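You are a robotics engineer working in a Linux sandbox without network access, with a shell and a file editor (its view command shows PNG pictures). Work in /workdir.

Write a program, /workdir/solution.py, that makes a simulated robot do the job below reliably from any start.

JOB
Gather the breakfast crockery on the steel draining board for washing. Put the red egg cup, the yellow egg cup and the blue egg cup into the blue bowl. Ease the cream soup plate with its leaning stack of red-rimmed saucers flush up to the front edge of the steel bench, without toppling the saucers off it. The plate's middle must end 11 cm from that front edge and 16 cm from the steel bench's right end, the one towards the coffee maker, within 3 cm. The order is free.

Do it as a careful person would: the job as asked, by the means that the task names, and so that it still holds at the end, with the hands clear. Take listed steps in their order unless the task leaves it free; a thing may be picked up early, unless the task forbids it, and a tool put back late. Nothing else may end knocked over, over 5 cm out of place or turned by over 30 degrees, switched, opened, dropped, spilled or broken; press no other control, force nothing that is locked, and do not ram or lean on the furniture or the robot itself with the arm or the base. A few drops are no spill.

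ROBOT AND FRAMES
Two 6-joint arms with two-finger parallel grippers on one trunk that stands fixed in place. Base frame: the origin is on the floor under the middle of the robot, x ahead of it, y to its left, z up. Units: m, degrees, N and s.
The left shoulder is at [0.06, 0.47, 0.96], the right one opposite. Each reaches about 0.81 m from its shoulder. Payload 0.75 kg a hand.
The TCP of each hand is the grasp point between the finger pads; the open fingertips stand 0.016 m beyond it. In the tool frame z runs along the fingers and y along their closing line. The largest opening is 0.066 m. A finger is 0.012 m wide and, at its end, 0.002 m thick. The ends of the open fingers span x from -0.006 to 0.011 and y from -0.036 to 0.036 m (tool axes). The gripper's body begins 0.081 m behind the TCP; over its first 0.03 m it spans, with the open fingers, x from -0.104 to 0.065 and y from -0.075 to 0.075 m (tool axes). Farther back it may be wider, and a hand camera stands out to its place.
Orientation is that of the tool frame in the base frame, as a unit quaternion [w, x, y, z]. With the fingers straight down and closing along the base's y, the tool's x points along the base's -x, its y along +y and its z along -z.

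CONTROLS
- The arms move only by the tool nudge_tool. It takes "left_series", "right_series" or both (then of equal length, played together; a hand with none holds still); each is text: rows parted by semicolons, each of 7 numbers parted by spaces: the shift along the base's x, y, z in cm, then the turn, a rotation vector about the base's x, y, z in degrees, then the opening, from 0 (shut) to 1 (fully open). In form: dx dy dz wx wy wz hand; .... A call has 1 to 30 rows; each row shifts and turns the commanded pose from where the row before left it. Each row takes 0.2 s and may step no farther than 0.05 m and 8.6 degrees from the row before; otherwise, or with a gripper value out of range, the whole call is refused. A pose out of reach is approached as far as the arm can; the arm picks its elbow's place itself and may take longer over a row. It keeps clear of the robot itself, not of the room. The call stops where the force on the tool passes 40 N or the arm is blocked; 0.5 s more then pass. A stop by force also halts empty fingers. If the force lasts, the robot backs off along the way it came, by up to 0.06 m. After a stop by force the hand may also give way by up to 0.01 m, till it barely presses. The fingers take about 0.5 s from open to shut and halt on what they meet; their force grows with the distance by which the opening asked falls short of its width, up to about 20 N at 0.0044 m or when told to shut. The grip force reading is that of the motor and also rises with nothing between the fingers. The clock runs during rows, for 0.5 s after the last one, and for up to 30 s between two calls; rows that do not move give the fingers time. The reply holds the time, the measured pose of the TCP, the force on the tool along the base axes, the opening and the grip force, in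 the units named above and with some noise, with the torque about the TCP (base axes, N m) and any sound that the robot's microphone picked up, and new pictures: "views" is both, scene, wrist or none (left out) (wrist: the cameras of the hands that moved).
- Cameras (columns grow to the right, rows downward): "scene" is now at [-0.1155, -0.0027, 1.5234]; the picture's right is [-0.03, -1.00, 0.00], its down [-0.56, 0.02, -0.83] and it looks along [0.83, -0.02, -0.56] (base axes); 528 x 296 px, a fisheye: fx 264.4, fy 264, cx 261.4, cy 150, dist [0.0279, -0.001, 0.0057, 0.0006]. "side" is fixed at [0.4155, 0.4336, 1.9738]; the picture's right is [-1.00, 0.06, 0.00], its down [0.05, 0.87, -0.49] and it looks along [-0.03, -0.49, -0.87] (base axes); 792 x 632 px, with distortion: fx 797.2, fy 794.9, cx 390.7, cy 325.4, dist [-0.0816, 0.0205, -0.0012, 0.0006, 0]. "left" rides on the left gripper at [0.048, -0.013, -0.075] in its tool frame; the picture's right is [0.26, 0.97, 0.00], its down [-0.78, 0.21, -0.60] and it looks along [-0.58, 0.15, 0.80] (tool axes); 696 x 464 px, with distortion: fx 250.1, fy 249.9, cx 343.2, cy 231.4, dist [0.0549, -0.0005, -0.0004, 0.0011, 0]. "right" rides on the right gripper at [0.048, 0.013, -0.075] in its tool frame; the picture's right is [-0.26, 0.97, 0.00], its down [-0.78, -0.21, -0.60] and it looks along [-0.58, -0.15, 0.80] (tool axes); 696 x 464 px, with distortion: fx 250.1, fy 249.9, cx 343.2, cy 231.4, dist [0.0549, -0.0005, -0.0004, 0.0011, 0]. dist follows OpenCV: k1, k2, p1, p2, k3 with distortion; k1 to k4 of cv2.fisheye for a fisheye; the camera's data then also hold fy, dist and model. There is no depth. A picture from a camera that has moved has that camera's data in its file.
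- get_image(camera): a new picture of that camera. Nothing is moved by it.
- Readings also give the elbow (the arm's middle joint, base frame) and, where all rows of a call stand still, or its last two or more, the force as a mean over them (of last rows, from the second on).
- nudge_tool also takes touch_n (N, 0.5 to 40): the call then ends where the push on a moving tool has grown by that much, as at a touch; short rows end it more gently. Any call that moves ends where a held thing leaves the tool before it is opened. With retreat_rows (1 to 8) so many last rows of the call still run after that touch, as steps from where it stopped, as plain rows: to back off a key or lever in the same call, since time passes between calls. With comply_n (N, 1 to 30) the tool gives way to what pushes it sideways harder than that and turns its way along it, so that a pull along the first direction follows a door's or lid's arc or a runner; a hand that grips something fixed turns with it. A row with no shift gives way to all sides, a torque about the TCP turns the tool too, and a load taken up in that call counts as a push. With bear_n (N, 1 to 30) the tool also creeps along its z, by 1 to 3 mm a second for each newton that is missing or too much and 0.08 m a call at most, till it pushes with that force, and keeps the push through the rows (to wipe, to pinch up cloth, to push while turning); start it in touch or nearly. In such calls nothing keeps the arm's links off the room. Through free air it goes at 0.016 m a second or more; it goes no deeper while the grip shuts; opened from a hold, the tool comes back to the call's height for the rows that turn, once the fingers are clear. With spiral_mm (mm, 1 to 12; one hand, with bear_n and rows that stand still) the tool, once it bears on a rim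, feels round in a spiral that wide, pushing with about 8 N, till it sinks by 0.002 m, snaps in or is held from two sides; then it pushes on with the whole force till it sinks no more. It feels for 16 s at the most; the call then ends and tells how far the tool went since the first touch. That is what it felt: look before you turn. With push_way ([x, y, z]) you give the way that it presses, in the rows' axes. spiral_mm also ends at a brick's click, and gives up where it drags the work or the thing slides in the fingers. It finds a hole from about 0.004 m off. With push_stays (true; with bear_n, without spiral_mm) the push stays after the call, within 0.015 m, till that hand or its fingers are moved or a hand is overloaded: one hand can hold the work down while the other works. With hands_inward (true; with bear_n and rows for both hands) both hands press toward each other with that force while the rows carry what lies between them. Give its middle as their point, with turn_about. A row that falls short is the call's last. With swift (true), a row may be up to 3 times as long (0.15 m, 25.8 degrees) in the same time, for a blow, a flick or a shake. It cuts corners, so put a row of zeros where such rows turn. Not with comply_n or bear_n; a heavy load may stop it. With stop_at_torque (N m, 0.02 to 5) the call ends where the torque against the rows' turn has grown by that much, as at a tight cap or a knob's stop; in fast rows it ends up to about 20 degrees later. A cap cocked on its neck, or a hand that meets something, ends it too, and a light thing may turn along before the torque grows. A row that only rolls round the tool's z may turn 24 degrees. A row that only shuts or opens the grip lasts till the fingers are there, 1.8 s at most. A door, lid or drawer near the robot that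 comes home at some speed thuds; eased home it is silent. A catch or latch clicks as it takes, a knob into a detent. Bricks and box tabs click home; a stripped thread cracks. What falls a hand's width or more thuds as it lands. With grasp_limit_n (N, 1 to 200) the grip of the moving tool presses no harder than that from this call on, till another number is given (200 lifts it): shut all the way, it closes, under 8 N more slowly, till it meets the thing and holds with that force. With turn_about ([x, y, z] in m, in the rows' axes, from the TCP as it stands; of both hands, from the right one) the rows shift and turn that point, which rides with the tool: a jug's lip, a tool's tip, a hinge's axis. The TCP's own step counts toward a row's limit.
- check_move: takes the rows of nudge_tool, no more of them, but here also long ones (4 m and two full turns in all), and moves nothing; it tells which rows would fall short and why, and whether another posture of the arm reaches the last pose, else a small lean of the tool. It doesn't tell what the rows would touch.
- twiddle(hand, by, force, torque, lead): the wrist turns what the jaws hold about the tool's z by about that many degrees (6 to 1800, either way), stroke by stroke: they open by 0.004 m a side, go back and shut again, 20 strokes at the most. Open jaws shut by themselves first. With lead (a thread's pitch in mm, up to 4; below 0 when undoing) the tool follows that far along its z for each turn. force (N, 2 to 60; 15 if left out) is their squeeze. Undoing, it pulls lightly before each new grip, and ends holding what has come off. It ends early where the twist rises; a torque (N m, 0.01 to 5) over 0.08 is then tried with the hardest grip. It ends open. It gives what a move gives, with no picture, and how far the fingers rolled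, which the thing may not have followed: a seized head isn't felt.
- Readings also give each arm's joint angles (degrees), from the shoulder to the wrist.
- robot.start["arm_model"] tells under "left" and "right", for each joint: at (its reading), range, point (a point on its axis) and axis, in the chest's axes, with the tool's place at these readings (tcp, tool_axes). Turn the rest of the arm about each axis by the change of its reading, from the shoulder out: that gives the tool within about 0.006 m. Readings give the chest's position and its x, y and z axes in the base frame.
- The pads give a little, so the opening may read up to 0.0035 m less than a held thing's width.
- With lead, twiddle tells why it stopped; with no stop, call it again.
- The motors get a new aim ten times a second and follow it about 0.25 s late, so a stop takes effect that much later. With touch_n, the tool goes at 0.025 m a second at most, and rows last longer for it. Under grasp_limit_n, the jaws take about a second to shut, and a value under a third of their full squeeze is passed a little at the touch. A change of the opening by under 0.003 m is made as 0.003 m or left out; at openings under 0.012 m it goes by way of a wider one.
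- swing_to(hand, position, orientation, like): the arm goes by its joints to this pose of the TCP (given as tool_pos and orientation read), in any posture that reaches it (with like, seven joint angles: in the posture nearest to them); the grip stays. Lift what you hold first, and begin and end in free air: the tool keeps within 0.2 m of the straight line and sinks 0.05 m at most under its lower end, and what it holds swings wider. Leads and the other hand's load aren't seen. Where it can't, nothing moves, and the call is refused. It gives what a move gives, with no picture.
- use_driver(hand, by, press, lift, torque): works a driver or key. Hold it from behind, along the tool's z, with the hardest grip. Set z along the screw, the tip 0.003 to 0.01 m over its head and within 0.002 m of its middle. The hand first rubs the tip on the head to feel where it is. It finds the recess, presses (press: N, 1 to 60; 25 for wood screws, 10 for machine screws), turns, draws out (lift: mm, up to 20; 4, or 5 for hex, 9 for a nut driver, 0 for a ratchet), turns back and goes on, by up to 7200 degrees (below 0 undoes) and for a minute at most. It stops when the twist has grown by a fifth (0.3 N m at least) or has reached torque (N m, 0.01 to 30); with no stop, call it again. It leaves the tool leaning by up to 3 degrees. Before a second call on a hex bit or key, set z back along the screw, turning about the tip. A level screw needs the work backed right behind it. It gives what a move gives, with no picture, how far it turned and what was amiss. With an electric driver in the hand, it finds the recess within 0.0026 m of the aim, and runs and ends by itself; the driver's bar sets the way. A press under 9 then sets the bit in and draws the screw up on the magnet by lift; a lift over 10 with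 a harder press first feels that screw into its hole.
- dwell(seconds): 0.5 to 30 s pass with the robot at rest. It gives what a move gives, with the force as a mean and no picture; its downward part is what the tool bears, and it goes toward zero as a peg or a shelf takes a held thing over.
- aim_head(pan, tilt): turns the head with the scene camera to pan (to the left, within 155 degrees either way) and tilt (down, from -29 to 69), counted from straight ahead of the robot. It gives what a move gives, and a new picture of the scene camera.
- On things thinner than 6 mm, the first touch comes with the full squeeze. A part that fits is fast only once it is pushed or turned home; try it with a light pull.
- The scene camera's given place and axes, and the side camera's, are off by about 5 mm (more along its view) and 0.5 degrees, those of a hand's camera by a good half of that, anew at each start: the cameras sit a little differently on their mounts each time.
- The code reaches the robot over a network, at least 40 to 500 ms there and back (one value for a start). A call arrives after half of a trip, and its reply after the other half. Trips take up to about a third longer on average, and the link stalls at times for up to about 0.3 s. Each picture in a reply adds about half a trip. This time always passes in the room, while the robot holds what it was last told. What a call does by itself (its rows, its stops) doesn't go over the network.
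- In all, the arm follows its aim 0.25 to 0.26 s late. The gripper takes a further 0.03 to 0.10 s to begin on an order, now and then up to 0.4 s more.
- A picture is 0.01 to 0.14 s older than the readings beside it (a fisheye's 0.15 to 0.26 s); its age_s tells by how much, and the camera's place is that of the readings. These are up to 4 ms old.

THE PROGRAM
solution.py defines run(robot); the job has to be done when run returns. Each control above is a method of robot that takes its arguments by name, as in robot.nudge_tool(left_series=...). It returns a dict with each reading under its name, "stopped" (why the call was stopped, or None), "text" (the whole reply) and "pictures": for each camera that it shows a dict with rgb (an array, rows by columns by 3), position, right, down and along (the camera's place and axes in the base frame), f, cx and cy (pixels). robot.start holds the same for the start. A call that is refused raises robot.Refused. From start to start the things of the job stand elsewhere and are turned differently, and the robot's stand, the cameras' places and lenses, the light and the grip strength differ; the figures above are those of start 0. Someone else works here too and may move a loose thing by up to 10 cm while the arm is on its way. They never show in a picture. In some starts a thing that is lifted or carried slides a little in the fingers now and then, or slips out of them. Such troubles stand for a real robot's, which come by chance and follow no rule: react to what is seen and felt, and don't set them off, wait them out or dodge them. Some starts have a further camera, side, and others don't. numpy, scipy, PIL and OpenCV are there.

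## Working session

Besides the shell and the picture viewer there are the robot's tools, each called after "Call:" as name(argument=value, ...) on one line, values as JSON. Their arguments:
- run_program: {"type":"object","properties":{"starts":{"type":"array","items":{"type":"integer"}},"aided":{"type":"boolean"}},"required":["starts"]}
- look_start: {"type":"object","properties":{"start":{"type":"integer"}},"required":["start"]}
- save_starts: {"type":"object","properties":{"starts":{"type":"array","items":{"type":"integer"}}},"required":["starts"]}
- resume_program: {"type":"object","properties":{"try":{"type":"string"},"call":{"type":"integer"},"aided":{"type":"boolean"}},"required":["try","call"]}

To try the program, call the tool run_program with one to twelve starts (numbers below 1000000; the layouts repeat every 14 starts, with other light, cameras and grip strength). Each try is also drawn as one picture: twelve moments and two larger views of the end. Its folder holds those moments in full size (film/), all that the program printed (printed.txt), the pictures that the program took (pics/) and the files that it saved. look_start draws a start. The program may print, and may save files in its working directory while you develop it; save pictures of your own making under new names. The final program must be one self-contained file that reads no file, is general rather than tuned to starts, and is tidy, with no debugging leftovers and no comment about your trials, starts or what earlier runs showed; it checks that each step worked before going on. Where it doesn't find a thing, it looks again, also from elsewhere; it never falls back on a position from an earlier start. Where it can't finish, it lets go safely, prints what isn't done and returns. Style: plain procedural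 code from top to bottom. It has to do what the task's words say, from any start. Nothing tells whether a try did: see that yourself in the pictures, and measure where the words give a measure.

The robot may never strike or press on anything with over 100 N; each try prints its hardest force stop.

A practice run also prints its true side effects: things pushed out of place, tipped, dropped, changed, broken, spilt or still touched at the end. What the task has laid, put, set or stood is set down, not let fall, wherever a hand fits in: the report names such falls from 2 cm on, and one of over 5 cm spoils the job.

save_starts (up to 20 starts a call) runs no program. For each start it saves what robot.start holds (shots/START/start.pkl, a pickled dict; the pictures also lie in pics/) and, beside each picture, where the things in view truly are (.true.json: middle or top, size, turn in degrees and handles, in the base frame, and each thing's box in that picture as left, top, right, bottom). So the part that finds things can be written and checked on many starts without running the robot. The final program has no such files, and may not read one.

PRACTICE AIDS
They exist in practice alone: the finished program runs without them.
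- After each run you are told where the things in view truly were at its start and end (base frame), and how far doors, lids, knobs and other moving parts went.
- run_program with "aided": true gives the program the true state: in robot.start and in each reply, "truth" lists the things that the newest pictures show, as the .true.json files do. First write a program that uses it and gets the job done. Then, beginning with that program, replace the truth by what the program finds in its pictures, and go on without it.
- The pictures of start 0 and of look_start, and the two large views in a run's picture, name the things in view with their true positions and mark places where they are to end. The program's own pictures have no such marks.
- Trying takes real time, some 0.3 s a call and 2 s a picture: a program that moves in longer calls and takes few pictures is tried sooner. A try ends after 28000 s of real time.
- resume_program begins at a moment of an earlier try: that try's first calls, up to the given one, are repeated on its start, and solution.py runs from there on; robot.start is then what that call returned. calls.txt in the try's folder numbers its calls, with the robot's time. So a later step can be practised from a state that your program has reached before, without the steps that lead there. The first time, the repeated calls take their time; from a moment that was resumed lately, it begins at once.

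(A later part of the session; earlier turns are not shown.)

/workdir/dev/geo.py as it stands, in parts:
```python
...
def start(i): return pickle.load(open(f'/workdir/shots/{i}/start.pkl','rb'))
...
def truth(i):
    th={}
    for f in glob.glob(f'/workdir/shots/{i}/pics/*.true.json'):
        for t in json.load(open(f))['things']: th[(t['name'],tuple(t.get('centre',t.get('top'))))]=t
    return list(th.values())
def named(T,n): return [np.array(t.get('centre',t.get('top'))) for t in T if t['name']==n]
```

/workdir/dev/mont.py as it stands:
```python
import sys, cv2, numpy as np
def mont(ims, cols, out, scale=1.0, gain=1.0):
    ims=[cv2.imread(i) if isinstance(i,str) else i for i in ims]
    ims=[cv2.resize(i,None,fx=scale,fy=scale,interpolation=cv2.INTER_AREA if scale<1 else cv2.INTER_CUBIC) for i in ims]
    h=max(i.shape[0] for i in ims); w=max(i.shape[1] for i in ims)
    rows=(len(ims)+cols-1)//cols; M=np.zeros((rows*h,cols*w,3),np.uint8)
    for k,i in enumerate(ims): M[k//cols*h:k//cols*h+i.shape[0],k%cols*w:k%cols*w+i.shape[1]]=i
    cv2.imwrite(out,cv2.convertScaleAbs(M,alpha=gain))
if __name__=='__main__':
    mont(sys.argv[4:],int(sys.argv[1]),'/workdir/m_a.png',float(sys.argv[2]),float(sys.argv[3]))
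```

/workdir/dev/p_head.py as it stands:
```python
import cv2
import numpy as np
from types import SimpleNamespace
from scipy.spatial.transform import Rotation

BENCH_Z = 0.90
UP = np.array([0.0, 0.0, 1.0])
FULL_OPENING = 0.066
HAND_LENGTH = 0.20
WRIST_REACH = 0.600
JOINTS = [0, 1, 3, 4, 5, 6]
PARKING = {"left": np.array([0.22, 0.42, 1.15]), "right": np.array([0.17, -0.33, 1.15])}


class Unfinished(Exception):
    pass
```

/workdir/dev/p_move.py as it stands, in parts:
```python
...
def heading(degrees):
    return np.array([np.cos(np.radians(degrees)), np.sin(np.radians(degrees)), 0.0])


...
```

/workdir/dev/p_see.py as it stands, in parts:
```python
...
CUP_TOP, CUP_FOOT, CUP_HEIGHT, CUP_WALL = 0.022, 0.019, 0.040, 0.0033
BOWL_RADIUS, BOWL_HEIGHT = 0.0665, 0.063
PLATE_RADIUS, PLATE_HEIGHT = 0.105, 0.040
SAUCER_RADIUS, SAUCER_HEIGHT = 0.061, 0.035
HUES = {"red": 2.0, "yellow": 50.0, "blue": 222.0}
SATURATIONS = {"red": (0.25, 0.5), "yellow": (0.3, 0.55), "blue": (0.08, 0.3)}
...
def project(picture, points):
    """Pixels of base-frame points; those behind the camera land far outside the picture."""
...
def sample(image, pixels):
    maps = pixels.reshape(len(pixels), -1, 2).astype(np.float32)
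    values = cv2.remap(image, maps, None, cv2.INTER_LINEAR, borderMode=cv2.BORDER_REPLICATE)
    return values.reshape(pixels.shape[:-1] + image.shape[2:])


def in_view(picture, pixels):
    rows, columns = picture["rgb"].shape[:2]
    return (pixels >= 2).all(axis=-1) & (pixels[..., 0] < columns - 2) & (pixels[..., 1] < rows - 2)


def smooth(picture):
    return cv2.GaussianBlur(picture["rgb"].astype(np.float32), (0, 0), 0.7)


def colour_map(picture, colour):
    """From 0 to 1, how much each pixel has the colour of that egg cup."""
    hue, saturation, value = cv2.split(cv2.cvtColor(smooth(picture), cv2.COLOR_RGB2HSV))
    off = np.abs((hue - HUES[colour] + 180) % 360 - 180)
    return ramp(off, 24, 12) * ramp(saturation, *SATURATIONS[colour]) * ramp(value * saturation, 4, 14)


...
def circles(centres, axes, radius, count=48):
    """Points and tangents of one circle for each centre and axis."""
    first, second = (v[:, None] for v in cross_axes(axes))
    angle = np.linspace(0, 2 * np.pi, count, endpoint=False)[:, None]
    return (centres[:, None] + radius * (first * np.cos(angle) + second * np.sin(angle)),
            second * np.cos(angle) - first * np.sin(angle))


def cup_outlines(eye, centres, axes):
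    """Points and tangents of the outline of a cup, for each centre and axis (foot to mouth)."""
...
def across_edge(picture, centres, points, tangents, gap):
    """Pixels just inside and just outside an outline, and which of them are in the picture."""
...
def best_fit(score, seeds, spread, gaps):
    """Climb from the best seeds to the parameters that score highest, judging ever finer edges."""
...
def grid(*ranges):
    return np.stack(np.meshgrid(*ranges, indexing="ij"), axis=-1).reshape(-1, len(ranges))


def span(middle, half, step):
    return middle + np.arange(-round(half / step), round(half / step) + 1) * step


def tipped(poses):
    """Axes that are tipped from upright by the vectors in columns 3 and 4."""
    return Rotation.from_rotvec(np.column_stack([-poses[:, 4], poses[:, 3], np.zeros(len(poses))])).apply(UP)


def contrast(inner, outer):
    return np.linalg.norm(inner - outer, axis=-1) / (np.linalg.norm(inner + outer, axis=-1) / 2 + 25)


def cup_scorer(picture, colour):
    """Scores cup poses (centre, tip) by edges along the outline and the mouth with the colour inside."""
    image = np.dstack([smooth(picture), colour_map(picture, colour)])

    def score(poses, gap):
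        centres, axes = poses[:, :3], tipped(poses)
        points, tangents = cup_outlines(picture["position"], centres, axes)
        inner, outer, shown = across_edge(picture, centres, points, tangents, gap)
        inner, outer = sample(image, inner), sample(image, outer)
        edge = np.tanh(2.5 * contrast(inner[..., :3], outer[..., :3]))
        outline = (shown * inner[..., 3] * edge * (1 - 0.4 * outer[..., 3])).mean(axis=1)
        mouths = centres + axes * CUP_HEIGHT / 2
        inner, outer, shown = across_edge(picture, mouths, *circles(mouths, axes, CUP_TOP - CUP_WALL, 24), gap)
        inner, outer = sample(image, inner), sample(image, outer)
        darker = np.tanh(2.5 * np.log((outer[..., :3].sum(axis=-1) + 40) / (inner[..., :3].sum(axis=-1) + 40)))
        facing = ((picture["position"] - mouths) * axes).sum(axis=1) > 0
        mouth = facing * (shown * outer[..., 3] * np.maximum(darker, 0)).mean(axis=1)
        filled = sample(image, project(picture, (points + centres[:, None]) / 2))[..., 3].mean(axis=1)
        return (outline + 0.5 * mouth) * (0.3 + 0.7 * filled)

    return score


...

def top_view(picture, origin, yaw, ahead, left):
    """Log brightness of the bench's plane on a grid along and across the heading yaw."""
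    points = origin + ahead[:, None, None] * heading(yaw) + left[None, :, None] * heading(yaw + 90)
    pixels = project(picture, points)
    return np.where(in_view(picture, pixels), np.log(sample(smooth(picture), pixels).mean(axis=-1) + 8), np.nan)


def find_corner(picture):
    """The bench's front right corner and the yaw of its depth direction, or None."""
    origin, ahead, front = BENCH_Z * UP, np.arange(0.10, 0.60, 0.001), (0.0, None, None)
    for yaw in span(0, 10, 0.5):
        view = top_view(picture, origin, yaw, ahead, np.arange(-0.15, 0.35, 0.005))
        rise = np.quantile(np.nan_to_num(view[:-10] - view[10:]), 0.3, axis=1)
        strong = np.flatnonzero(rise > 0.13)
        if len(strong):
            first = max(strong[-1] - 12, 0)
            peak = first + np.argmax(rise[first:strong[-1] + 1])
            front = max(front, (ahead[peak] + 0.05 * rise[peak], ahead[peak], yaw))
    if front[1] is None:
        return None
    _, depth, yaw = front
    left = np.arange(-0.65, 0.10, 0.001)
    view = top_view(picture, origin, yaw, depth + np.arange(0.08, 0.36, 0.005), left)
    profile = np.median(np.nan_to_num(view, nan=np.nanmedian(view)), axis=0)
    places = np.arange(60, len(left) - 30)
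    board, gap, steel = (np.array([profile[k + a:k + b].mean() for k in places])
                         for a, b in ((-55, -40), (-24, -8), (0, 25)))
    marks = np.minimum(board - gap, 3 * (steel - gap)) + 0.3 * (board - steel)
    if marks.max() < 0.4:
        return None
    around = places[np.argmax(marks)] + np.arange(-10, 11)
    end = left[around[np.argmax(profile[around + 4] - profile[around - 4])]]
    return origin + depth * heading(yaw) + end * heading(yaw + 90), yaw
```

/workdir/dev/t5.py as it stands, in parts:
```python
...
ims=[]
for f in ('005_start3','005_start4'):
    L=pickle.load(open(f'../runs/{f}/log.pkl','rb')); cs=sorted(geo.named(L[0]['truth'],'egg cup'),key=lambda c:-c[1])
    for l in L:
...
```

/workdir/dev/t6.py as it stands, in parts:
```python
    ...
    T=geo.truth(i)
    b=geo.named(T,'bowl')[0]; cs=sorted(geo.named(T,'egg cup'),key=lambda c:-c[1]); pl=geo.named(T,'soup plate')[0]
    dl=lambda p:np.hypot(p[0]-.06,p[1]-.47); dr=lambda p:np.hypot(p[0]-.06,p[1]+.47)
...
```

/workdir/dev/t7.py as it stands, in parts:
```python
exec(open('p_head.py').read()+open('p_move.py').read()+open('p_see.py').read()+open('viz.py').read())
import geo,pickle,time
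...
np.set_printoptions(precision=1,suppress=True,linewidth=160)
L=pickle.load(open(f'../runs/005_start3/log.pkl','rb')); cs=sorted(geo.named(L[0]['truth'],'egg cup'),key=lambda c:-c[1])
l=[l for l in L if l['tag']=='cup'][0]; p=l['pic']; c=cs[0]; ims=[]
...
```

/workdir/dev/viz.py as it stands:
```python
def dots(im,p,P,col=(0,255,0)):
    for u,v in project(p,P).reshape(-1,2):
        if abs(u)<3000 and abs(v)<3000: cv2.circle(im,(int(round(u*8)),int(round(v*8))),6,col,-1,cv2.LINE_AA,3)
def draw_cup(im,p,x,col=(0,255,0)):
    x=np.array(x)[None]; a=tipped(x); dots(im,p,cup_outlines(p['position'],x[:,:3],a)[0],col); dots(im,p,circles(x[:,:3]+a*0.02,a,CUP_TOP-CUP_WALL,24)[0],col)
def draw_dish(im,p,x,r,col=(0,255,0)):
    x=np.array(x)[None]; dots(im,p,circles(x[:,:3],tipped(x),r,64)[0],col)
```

View /workdir/m_a.png

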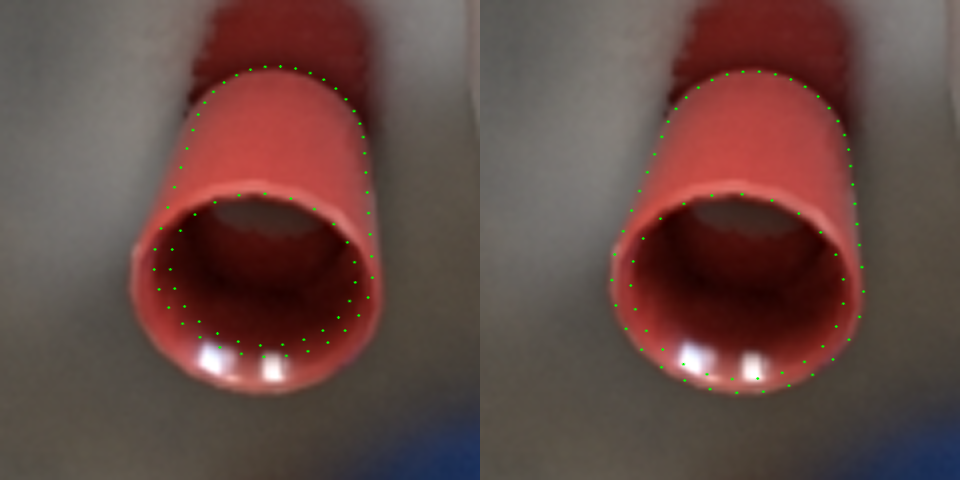

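```bash
cd /workdir/dev; python - <<'E'
s=open('p_see.py').read()
a=s.index('def cup_scorer'); b=s.index('def top_view')
s=s[:a]+'''def brighter(first, second):
    return np.maximum(np.tanh(2.5 * np.log((first[..., :3].sum(axis=-1) + 40) / (second[..., :3].sum(axis=-1) + 40))), 0)


def cup_scorer(picture, colour):
    """Scores cup poses (centre, tip) by edges along the outline and the mouth with the colour inside."""
    tint = colour_map(picture, colour)
    image = np.dstack([smooth(picture), tint])

    def score(poses, gap):
        centres, axes = poses[:, :3], tipped(poses)
        points, tangents = cup_outlines(picture["position"], centres, axes)
        inner, outer, shown = across_edge(picture, centres, points, tangents, gap)
        inner, outer = sample(image, inner), sample(image, outer)
        edge = np.tanh(2.5 * contrast(inner[..., :3], outer[..., :3]))
        edge *= np.maximum(1 - outer[..., 3], brighter(inner, outer))
        inside = sample(tint, project(picture, points + 0.15 * (centres[:, None] - points)))
        outline = (shown * edge * (inside + inner[..., 3]) / 2).mean(axis=1)
        mouths = centres + axes * CUP_HEIGHT / 2
        inner, outer, shown = across_edge(picture, mouths, *circles(mouths, axes, CUP_TOP - CUP_WALL, 24), gap)
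        inner, outer = sample(image, inner), sample(image, outer)
        facing = ((picture["position"] - mouths) * axes).sum(axis=1) > 0
        mouth = facing * (shown * outer[..., 3] * brighter(outer, inner)).mean(axis=1)
        filled = sample(tint, project(picture, (points + centres[:, None]) / 2)).mean(axis=1)
        return (outline + 0.5 * mouth) * (0.3 + 0.7 * filled)

    return score


def dish_scorer(picture, dish):
    """Scores poses (rim's centre, tip) of a dish by the edges along its rings."""
    image = np.log(smooth(picture)[..., 0] + 12)
    tint = colour_map(picture, dish.outside) if dish.outside else np.zeros_like(image)

    def score(poses, gap):
        axes, total = tipped(poses), 0.0
        for radius, depth, weight in dish.rings:
            centres = poses[:, :3] - depth * axes
            inner, outer, shown = across_edge(picture, centres, *circles(centres, axes, radius), gap)
            edge = np.tanh(1.5 * (sample(image, inner) - sample(image, outer)))
            if dish.outside:
                edge *= (1 - sample(tint, inner)) * (0.5 + 0.5 * sample(tint, outer))
            total = total + weight * (shown * edge).sum(axis=1) / np.maximum(shown.sum(axis=1), 30)
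        return total

    return score


'''+s[b:]
s=s.replace('''BOWL_RADIUS, BOWL_HEIGHT = 0.0665, 0.063
PLATE_RADIUS, PLATE_HEIGHT = 0.105, 0.040
SAUCER_RADIUS, SAUCER_HEIGHT = 0.061, 0.035
''','''# A ring is an edge in the pattern: its radius, its depth under the rim, and a weight, above 0 if paler inside.
BOWL = SimpleNamespace(name="bowl", radius=0.069, height=0.063, outside="blue", rings=[(0.0660, 0.0, 1.0)])
PLATE = SimpleNamespace(name="plate", radius=0.105, height=0.040, outside=None,
                        rings=[(0.105, 0.0, 0.6), (0.097, 0.003, -0.3), (0.0905, 0.0075, 0.3)])
''')
s=s.replace("    return origin + depth * heading(yaw) + end * heading(yaw + 90), yaw","    return origin + (depth - 0.005) * heading(yaw) + (end + 0.007) * heading(yaw + 90), yaw")
s+='''

def upright(centres):
    return np.column_stack([centres, np.zeros((len(centres), 2))])


def dish_from_afar(picture, dish, places):
    """The centre of a dish's rim in the scene picture and its score, searched over these places."""
    pose, mark = best_fit(dish_scorer(picture, dish), upright(places + dish.height * UP),
                          [0.003, 0.003, 0, 0, 0], [1.8, 1.5, 1.3, 1.3, 1.3])
    return pose[:3], mark


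def cup_from_afar(picture, colour, places):
    """The centre of a cup in the scene picture and its score, searched over these places."""
    pose, mark = best_fit(cup_scorer(picture, colour), upright(places + CUP_HEIGHT / 2 * UP),
                          [0.003, 0.003, 0, 0, 0], [1.8, 1.5, 1.3, 1.3])
    return pose[:3], mark


def dish_from_close(picture, dish, guess, reach):
    """The centre of a dish's rim in a hand's picture and its score, within reach of the guess."""
    step = max(0.003, reach / 24)
    seeds = upright(grid(span(guess[0], reach, step), span(guess[1], reach, step), span(guess[2], 0.012, 0.004)))
    pose, mark = best_fit(dish_scorer(picture, dish), seeds, [0.002, 0.002, 0.002, 0.03, 0.03],
                          [1300 * step, 4, 3, 3, 2, 2, 2, 2])
    return pose[:3], mark


def cup_from_close(picture, colour, centres, tips=((0.0, 0.0),)):
    """The pose of a cup in a hand's picture and its score, searched over these centres and tips."""
    pixels = project(picture, centres)
    centres = centres[in_view(picture, pixels) & (sample(colour_map(picture, colour), pixels) > 0.3)]
    if not len(centres):
        return np.zeros(5), 0.0
    seeds = np.vstack([upright(centres) + [0, 0, 0, *tip] for tip in tips])
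    seeds = np.random.default_rng(0).permutation(seeds)[:9000]
    score = cup_scorer(picture, colour)
    pose, _ = best_fit(score, seeds, [0.003, 0.003, 0.003, 0.06, 0.06], [5, 4, 3, 3, 2, 2])
    return best_fit(score, [pose], [0.001, 0.001, 0.001, 0.04, 0.04], [2, 2, 1.5, 1.5, 1.5, 1.5])
'''
open('p_see.py','w').write(s)
E
cat > t3.py <<'E'
exec(open('p_head.py').read()+open('p_move.py').read()+open('p_see.py').read()+open('viz.py').read())
import geo,pickle,time
np.set_printoptions(precision=1,suppress=True,linewidth=160)
for f in ('005_start3','005_start4'):
    L=pickle.load(open(f'../runs/{f}/log.pkl','rb')); cs=sorted(geo.named(L[0]['truth'],'egg cup'),key=lambda c:-c[1])
    for k,l in enumerate([l for l in L if l['tag']=='cup']):
        p=l['pic']; c=cs[k//2]; col=list(HUES)[k//2]; t=time.time()
        x,m=cup_from_close(p,col,grid(span(c[0]+.001,0.12,0.004),span(c[1]-.002,0.12,0.004),span(0.92,0.016,0.004)))
        print(f,col,(x[:3]-c)*1000,np.degrees(x[3:]),'%.2f'%m,'%.1fs'%(time.time()-t))
    for l in L:
        if l['tag'] in('bowl','plate'):
            p=l['pic']; b=l['tag']=='bowl'; c=geo.named(L[0]['truth'],'bowl' if b else 'soup plate')[0].copy(); c[2]=0.963 if b else 0.94
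            for reach in(0.036,0.13):
                t=time.time(); x,m=dish_from_close(p,BOWL if b else PLATE,c+[0.011,-0.007,0],reach); print(l['tag'],(x-c)*1000,'%.2f %.1fs'%(m,time.time()-t),end=' | ')
            print()
E
python t3.py
cat > t1.py <<'E'
exec(open('p_head.py').read()+open('p_move.py').read()+open('p_see.py').read())
import geo,pickle,time
np.set_printoptions(precision=0,suppress=True,linewidth=160)
D=[(i,geo.start(i)['pictures']['scene'],geo.truth(i)) for i in range(0,40)]
for f in ('005_start3','005_start4'):
    L=pickle.load(open(f'../runs/{f}/log.pkl','rb')); D.append((f,L[0]['pic'],L[0]['truth']))
for i,p,T in D:
    c0=geo.named(T,'steel draining board')[0]+[-0.21,-0.22,0]; t=time.time(); c0[2]=0.9
    r=find_corner(p); s=f'{i} '
    P=c0+grid(np.arange(0.015,0.44,0.006),np.arange(0.015,0.5,0.006),[0])
    x,m=dish_from_afar(p,PLATE,P); e=(x-geo.named(T,'soup plate')[0])[:2]*1000; s+='plate %s %.2f'%(e-(r[0]-c0)[:2]*1000 if r else '-',m)
    P=P[np.linalg.norm((P-x)[:,:2],axis=1)>0.115]
    b,m=dish_from_afar(p,BOWL,P); s+=' bowl %s %.2f'%((b-geo.named(T,'bowl')[0])[:2]*1000-e,m)
    P=P[np.linalg.norm((P-b)[:,:2],axis=1)>0.07]
    for col,c in zip(HUES,sorted(geo.named(T,'egg cup'),key=lambda c:-c[1])):
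        x,m=cup_from_afar(p,col,P); _,m2=cup_from_afar(p,col,P[np.linalg.norm((P-c)[:,:2],axis=1)>0.07]); s+=' %s %s %.2f/%.2f'%(col[0],(x-c)[:2]*1000-e,m,m2)
    print(s)
print(time.time()-t)
E
python t1.py
```

```text
0 plate [2. 6.] 0.19 bowl [ 2. -0.] 0.48 r [-3. -1.] 0.66/0.04 y [-1. -0.] 0.72/0.34 b [-5. -5.] 0.68/0.48
1 plate - 0.45 bowl [-3. -1.] 0.45 r [-2. -0.] 0.69/0.14 y [-1.  1.] 0.78/0.16 b [-0. -2.] 0.81/0.47
2 plate [-3. -0.] 0.59 bowl [ 1. -1.] 0.43 r [ 2. -1.] 0.71/0.07 y [ 1. -0.] 0.83/0.29 b [-0. -1.] 0.83/0.29
3 plate [3. 3.] 0.49 bowl [-15.  22.] 0.21 r [-4.  3.] 0.72/0.26 y [-3.  2.] 0.88/0.25 b [-3.  0.] 0.85/0.29
4 plate - 0.46 bowl [-23.  -3.] 0.13 r [0. 5.] 0.68/0.22 y [-3.  3.] 0.90/0.32 b [-4.  0.] 0.77/0.10
5 plate [-1. -1.] 0.32 bowl [ 3. -7.] 0.34 r [ 4. -1.] 0.80/0.26 y [ 6. -0.] 0.90/0.25 b [4. 2.] 0.74/0.37
6 plate [1. 3.] 0.37 bowl [-2. -5.] 0.34 r [-3. -1.] 0.74/0.19 y [-1. -0.] 0.81/0.24 b [-1. -0.] 0.76/0.36
7 plate [-0. -0.] 0.43 bowl [-3. -3.] 0.35 r [-3. -3.] 0.67/0.00 y [1. 0.] 0.75/0.12 b [1. 1.] 0.58/0.32
8 plate [-5.  1.] 0.53 bowl [-3. -4.] 0.49 r [-1. -6.] 0.67/0.01 y [-0. -5.] 0.86/0.03 b [ 2. -2.] 0.72/0.46
9 plate [2. 2.] 0.43 bowl [-1.  1.] 0.43 r [-3.  2.] 0.69/0.19 y [-1.  2.] 0.67/0.09 b [-3.  1.] 0.71/0.39
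10 plate - 0.43 bowl [-163.  -54.] 0.16 r [2. 4.] 0.38/0.08 y [1. 0.] 0.92/0.16 b [1. 0.] 0.79/0.39
11 plate [ 2. -1.] 0.51 bowl [ 1. -1.] 0.46 r [1. 1.] 0.67/0.06 y [0. 0.] 0.84/0.16 b [-3.  1.] 0.70/0.39
12 plate [ 3. -1.] 0.41 bowl [3. 1.] 0.33 r [-1.  3.] 0.62/0.06 y [2. 3.] 0.89/0.28 b [-2.  2.] 0.87/0.42
13 plate [-4.  1.] 0.49 bowl [-4.  1.] 0.36 r [-3. -5.] 0.61/0.01 y [-0. -3.] 0.71/0.13 b [ 2. -2.] 0.71/0.37
14 plate [3. 6.] 0.33 bowl [-3.  1.] 0.28 r [-4.  0.] 0.65/0.05 y [-1.  0.] 0.74/0.43 b [-2. -2.] 0.68/0.43
15 plate [-3.  1.] 0.52 bowl [ 2. -2.] 0.42 r [ 1. -2.] 0.57/0.13 y [2. 0.] 0.75/0.09 b [ 1. -2.] 0.78/0.38
16 plate - 0.64 bowl [-0. -1.] 0.41 r [-0. -1.] 0.71/0.04 y [ 3. -1.] 0.74/0.26 b [ 1. -1.] 0.82/0.36
17 plate [4. 2.] 0.41 bowl [0. 3.] 0.44 r [-5. -0.] 0.75/0.10 y [-5. -2.] 0.84/0.05 b [-3. -3.] 0.84/0.33
18 plate [-4.  1.] 0.36 bowl [-0. -3.] 0.27 r [-34.  -8.] 0.26/0.17 y [3. 0.] 0.77/0.15 b [ 4. -1.] 0.64/0.32
19 plate [-4. -4.] 0.51 bowl [ 3. -3.] 0.45 r [ 5. -1.] 0.78/0.26 y [6. 1.] 0.89/0.05 b [3. 3.] 0.76/0.38
20 plate [-3.  6.] 0.39 bowl [-3. -1.] 0.42 r [-3. -1.] 0.79/0.16 y [-1. -1.] 0.88/0.38 b [-2. -2.] 0.75/0.43
21 plate [4. 3.] 0.51 bowl [-1.  2.] 0.48 r [-4.  1.] 0.71/0.04 y [-2. -0.] 0.82/0.27 b [-2. -2.] 0.83/0.36
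22 plate [ 4. -5.] 0.43 bowl [2. 1.] 0.43 r [1. 2.] 0.68/0.02 y [-0.  2.] 0.89/0.24 b [-1.  3.] 0.81/0.38
23 plate [ 4. -6.] 0.52 bowl [ 1. -1.] 0.46 r [3. 0.] 0.82/0.24 y [1. 1.] 0.86/0.10 b [0. 1.] 0.77/0.26
24 plate [9. 2.] 0.35 bowl [6. 1.] 0.42 r [1. 6.] 0.73/0.23 y [-4.  5.] 0.90/0.15 b [-4.  2.] 0.82/0.22
25 plate [-1. -4.] 0.62 bowl [ 1. -3.] 0.52 r [ 4. -1.] 0.82/0.01 y [3. 0.] 0.91/0.23 b [1. 2.] 0.81/0.39
26 plate [ 4. -6.] 0.56 bowl [ 1. -2.] 0.44 r [2. 1.] 0.70/0.07 y [ 2. -0.] 0.90/0.36 b [-1.  2.] 0.82/0.34
27 plate [4. 3.] 0.31 bowl [1. 3.] 0.40 r [-5.  3.] 0.61/0.06 y [-2.  4.] 0.75/0.07 b [-3. -1.] 0.67/0.32
28 plate [ 3. -1.] 0.55 bowl [-0. -0.] 0.51 r [-1. -1.] 0.68/0.04 y [1. 0.] 0.77/0.15 b [ 2. -2.] 0.75/0.49
29 plate [-4. -5.] 0.59 bowl [ 6. -4.] 0.41 r [ 6. -2.] 0.62/0.15 y [ 7. -0.] 0.76/0.15 b [5. 1.] 0.86/0.36
30 plate [0. 7.] 0.41 bowl [-2.  2.] 0.45 r [-4.  2.] 0.61/0.07 y [-4.  1.] 0.85/0.28 b [-2. -4.] 0.72/0.41
31 plate [ 4. -1.] 0.45 bowl [-1. -0.] 0.34 r [-3.  2.] 0.74/0.14 y [-2.  0.] 0.86/0.33 b [-2. -0.] 0.70/0.32
32 plate [6. 3.] 0.26 bowl [4. 3.] 0.47 r [-3.  4.] 0.76/0.16 y [-6.  3.] 0.83/0.30 b [-3. -2.] 0.75/0.43
33 plate [-2.  1.] 0.49 bowl [ 1. -0.] 0.47 r [-1.  2.] 0.73/0.21 y [1. 2.] 0.78/0.12 b [-0. -0.] 0.69/0.36
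34 plate [1. 3.] 0.36 bowl [-0. -1.] 0.46 r [-3. -2.] 0.73/0.18 y [-0. -1.] 0.77/0.21 b [ 0. -3.] 0.75/0.51
35 plate [ 7. -2.] 0.35 bowl [2. 0.] 0.34 r [-1.  2.] 0.69/0.05 y [-0.  2.] 0.85/0.12 b [-3.  2.] 0.70/0.34
36 plate [ 3. -1.] 0.46 bowl [-1.  1.] 0.36 r [-2.  3.] 0.63/0.03 y [-1.  2.] 0.75/0.03 b [-2.  3.] 0.54/0.35
37 plate [-3. -2.] 0.47 bowl [-1. -3.] 0.39 r [ 2. -3.] 0.78/0.18 y [3. 0.] 0.78/0.18 b [ 3. -0.] 0.66/0.31
38 plate [ 2. -2.] 0.50 bowl [-1. -2.] 0.28 r [ 0. -0.] 0.65/0.18 y [-1.  1.] 0.75/0.05 b [-0.  1.] 0.75/0.22
39 plate - 0.55 bowl [-0. -3.] 0.49 r [ 1. -4.] 0.54/0.00 y [ 2. -1.] 0.77/0.32 b [ 3. -1.] 0.81/0.36
005_start3 plate [2. 2.] 0.58 bowl [-2.  1.] 0.52 r [-3.  2.] 0.76/0.22 y [-3.  0.] 0.79/0.10 b [-2. -0.] 0.76/0.29
005_start4 plate [6. 1.] 0.45 bowl [-1.  2.] 0.44 r [-1.  3.] 0.83/0.22 y [-3.  2.] 0.83/0.30 b [-3. -1.] 0.74/0.37
1.573408842086792Traceback (most recent call last):
  File "/workdir/dev/t3.py", line 8, in <module>
    x,m=cup_from_close(p,col,grid(span(c[0]+.001,0.12,0.004),span(c[1]-.002,0.12,0.004),span(0.92,0.016,0.004)))
        ~~~~~~~~~~~~~~^^^^^^^^^^^^^^^^^^^^^^^^^^^^^^^^^^^^^^^^^^^^^^^^^^^^^^^^^^^^^^^^^^^^^^^^^^^^^^^^^^^^^^^^^^
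  File "<string>", line 408, in cup_from_close
  File "<string>", line 199, in sample
cv2.error: OpenCV(4.12.0) /io/opencv/modules/imgproc/src/imgwarp.cpp:1713: error: (-215:Assertion failed) dst.cols < SHRT_MAX && dst.rows < SHRT_MAX && src.cols < SHRT_MAX && src.rows < SHRT_MAX in function 'remap'
```

```bash
cd /workdir/dev; python - <<'E'
s=open('p_see.py').read()
s=s.replace('''    maps = pixels.reshape(len(pixels), -1, 2).astype(np.float32)
    values = cv2.remap(image, maps, None, cv2.INTER_LINEAR, borderMode=cv2.BORDER_REPLICATE)
    return values.reshape(pixels.shape[:-1] + image.shape[2:])''','''    count = pixels.size // 2
    maps = np.pad(pixels.reshape(count, 2).astype(np.float32), ((0, -count % 256), (0, 0))).reshape(-1, 256, 2)
    values = cv2.remap(image, maps, None, cv2.INTER_LINEAR, borderMode=cv2.BORDER_REPLICATE)
    return values.reshape(maps.size // 2, -1)[:count].reshape(pixels.shape[:-1] + image.shape[2:])''')
s=s.replace("rings=[(0.105, 0.0, 0.6), (0.097, 0.003, -0.3), (0.0905, 0.0075, 0.3)])","rings=[(0.105, 0.0, 1.0), (0.097, 0.003, -0.5), (0.0905, 0.0075, 0.5)])")
s=s.replace("def dish_scorer(picture, dish):","def dish_scorer(picture, dish, rings):").replace("for radius, depth, weight in dish.rings:","for radius, depth, weight in rings:")
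s=s.replace("best_fit(dish_scorer(picture, dish), upright","best_fit(dish_scorer(picture, dish, dish.rings[:1]), upright").replace("best_fit(dish_scorer(picture, dish), seeds","best_fit(dish_scorer(picture, dish, dish.rings), seeds")
open('p_see.py','w').write(s)
E
python t3.py
```

```text
005_start3 red [-2.7  7.8  5.6] [-1.2 -0. ] 0.90 0.2s
005_start3 red [-1.2  7.1  4. ] [-1.4  0.3] 0.93 0.2s
005_start3 yellow [-0.2  8.9  5.2] [-1.1  0.8] 0.99 0.2s
005_start3 yellow [1.3 7.5 3.5] [-1.   0.2] 1.00 0.2s
005_start3 blue [-10.4  -5.3   4.6] [ 0.8 -1.9] 0.80 0.2s
005_start3 blue [-10.   -5.8   5.2] [-0.4 -0.6] 0.75 0.2s
bowl [ 0.1  3.5 -0.9] 0.72 0.1s | bowl [ 0.1  3.5 -1. ] 0.72 0.2s | 
bowl [ 0.9  3.7 -1.2] 0.67 0.1s | bowl [ 0.8  3.7 -1. ] 0.66 0.3s | 
plate [-8.7 -1.4  3.2] 0.77 0.2s | plate [-8.7 -1.3  2.8] 0.77 0.6s | 
plate [-9.1 -1.6  3.4] 0.72 0.2s | plate [-9.  -1.6  3.3] 0.73 0.7s | 
005_start4 red [-6.2 -2.1  6. ] [-1.5  2.5] 0.91 0.2s
005_start4 red [-5.6 -1.9  3.7] [-1.1  2.5] 0.89 0.2s
005_start4 yellow [-6.2 -1.6  4.7] [0.5 2.2] 0.86 0.2s
005_start4 yellow [-5.9 -1.2  2.5] [-0.6  2.5] 0.94 0.2s
005_start4 blue [-1.3  3.4  8.9] [-2.7 -0.4] 0.95 0.2s
005_start4 blue [-2.3  3.3  7. ] [-2.5 -0.5] 0.89 0.2s
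bowl [-2.6 -3.7  1. ] 0.81 0.1s | bowl [-2.5 -3.9  0.9] 0.81 0.3s | 
bowl [-3.1 -3.   0.9] 0.79 0.1s | bowl [-3.1 -3.   0.8] 0.79 0.3s | 
plate [-0.4  3.7  4.7] 1.00 0.2s | plate [-0.6  3.9  4.6] 1.00 0.6s | 
plate [-1.   3.5  5.1] 0.81 0.3s | plate [-1.   3.4  5.2] 0.81 0.7s | 
```

```bash
cd /workdir/dev; cat > t8.py <<'E'
exec(open('p_head.py').read()+open('p_move.py').read()+open('p_see.py').read()+open('viz.py').read())
import geo,pickle,time
from mont import mont
ims=[]
for f,ks,off in (('005_start3',[1],[-1,7,3]),('005_start4',[0,1],[-6,-2,3])):
  L=pickle.load(open(f'../runs/{f}/log.pkl','rb')); b=geo.named(L[0]['truth'],'bowl')[0].copy(); b[2]=0.963
  for k in ks:
    p=[l for l in L if l['tag']=='cup'][k]['pic']
    x,m=best_fit(dish_scorer(p,BOWL,BOWL.rings),[[*(b+np.array(off)/1000),0,0]],[0.001,0.001,0.0005,0.005,0.005],[2,2,2,1.5,1.5]); print((x[:3]-b)*1000,m)
    u,v=project(p,b-[0,0,.03]).astype(int); I=cv2.copyMakeBorder(p['rgb'][...,::-1].copy(),200,200,200,200,0)
    im=cv2.resize(I[v+100:v+300,u+80:u+320],None,fx=2.3,fy=2.3,interpolation=cv2.INTER_CUBIC); S=2.3
    q=dict(p,f=p['f']*S,fy=p['fy']*S,cx=(p['cx']-u+120+.5)*S-.5,cy=(p['cy']-v+100+.5)*S-.5)
    for r,d in ((0.069,0),(0.066,0.015),(0.060,0.029),(0.050,0.042),(0.036,0.053),(0.03,0.063)): draw_dish(im,q,x-[0,0,d,0,0],r)
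    ims.append(im)
mont(ims,3,'/workdir/m_a.png',1)
E
python t8.py
```

```text
[-3.37486777  4.54633858  1.28981824] 0.2451576590538025
[-4.52616953 -0.22738462  2.17476555] 0.5392785867055258
[-4.43532996  1.02884393  2.10619634] 0.3673877716064453
```

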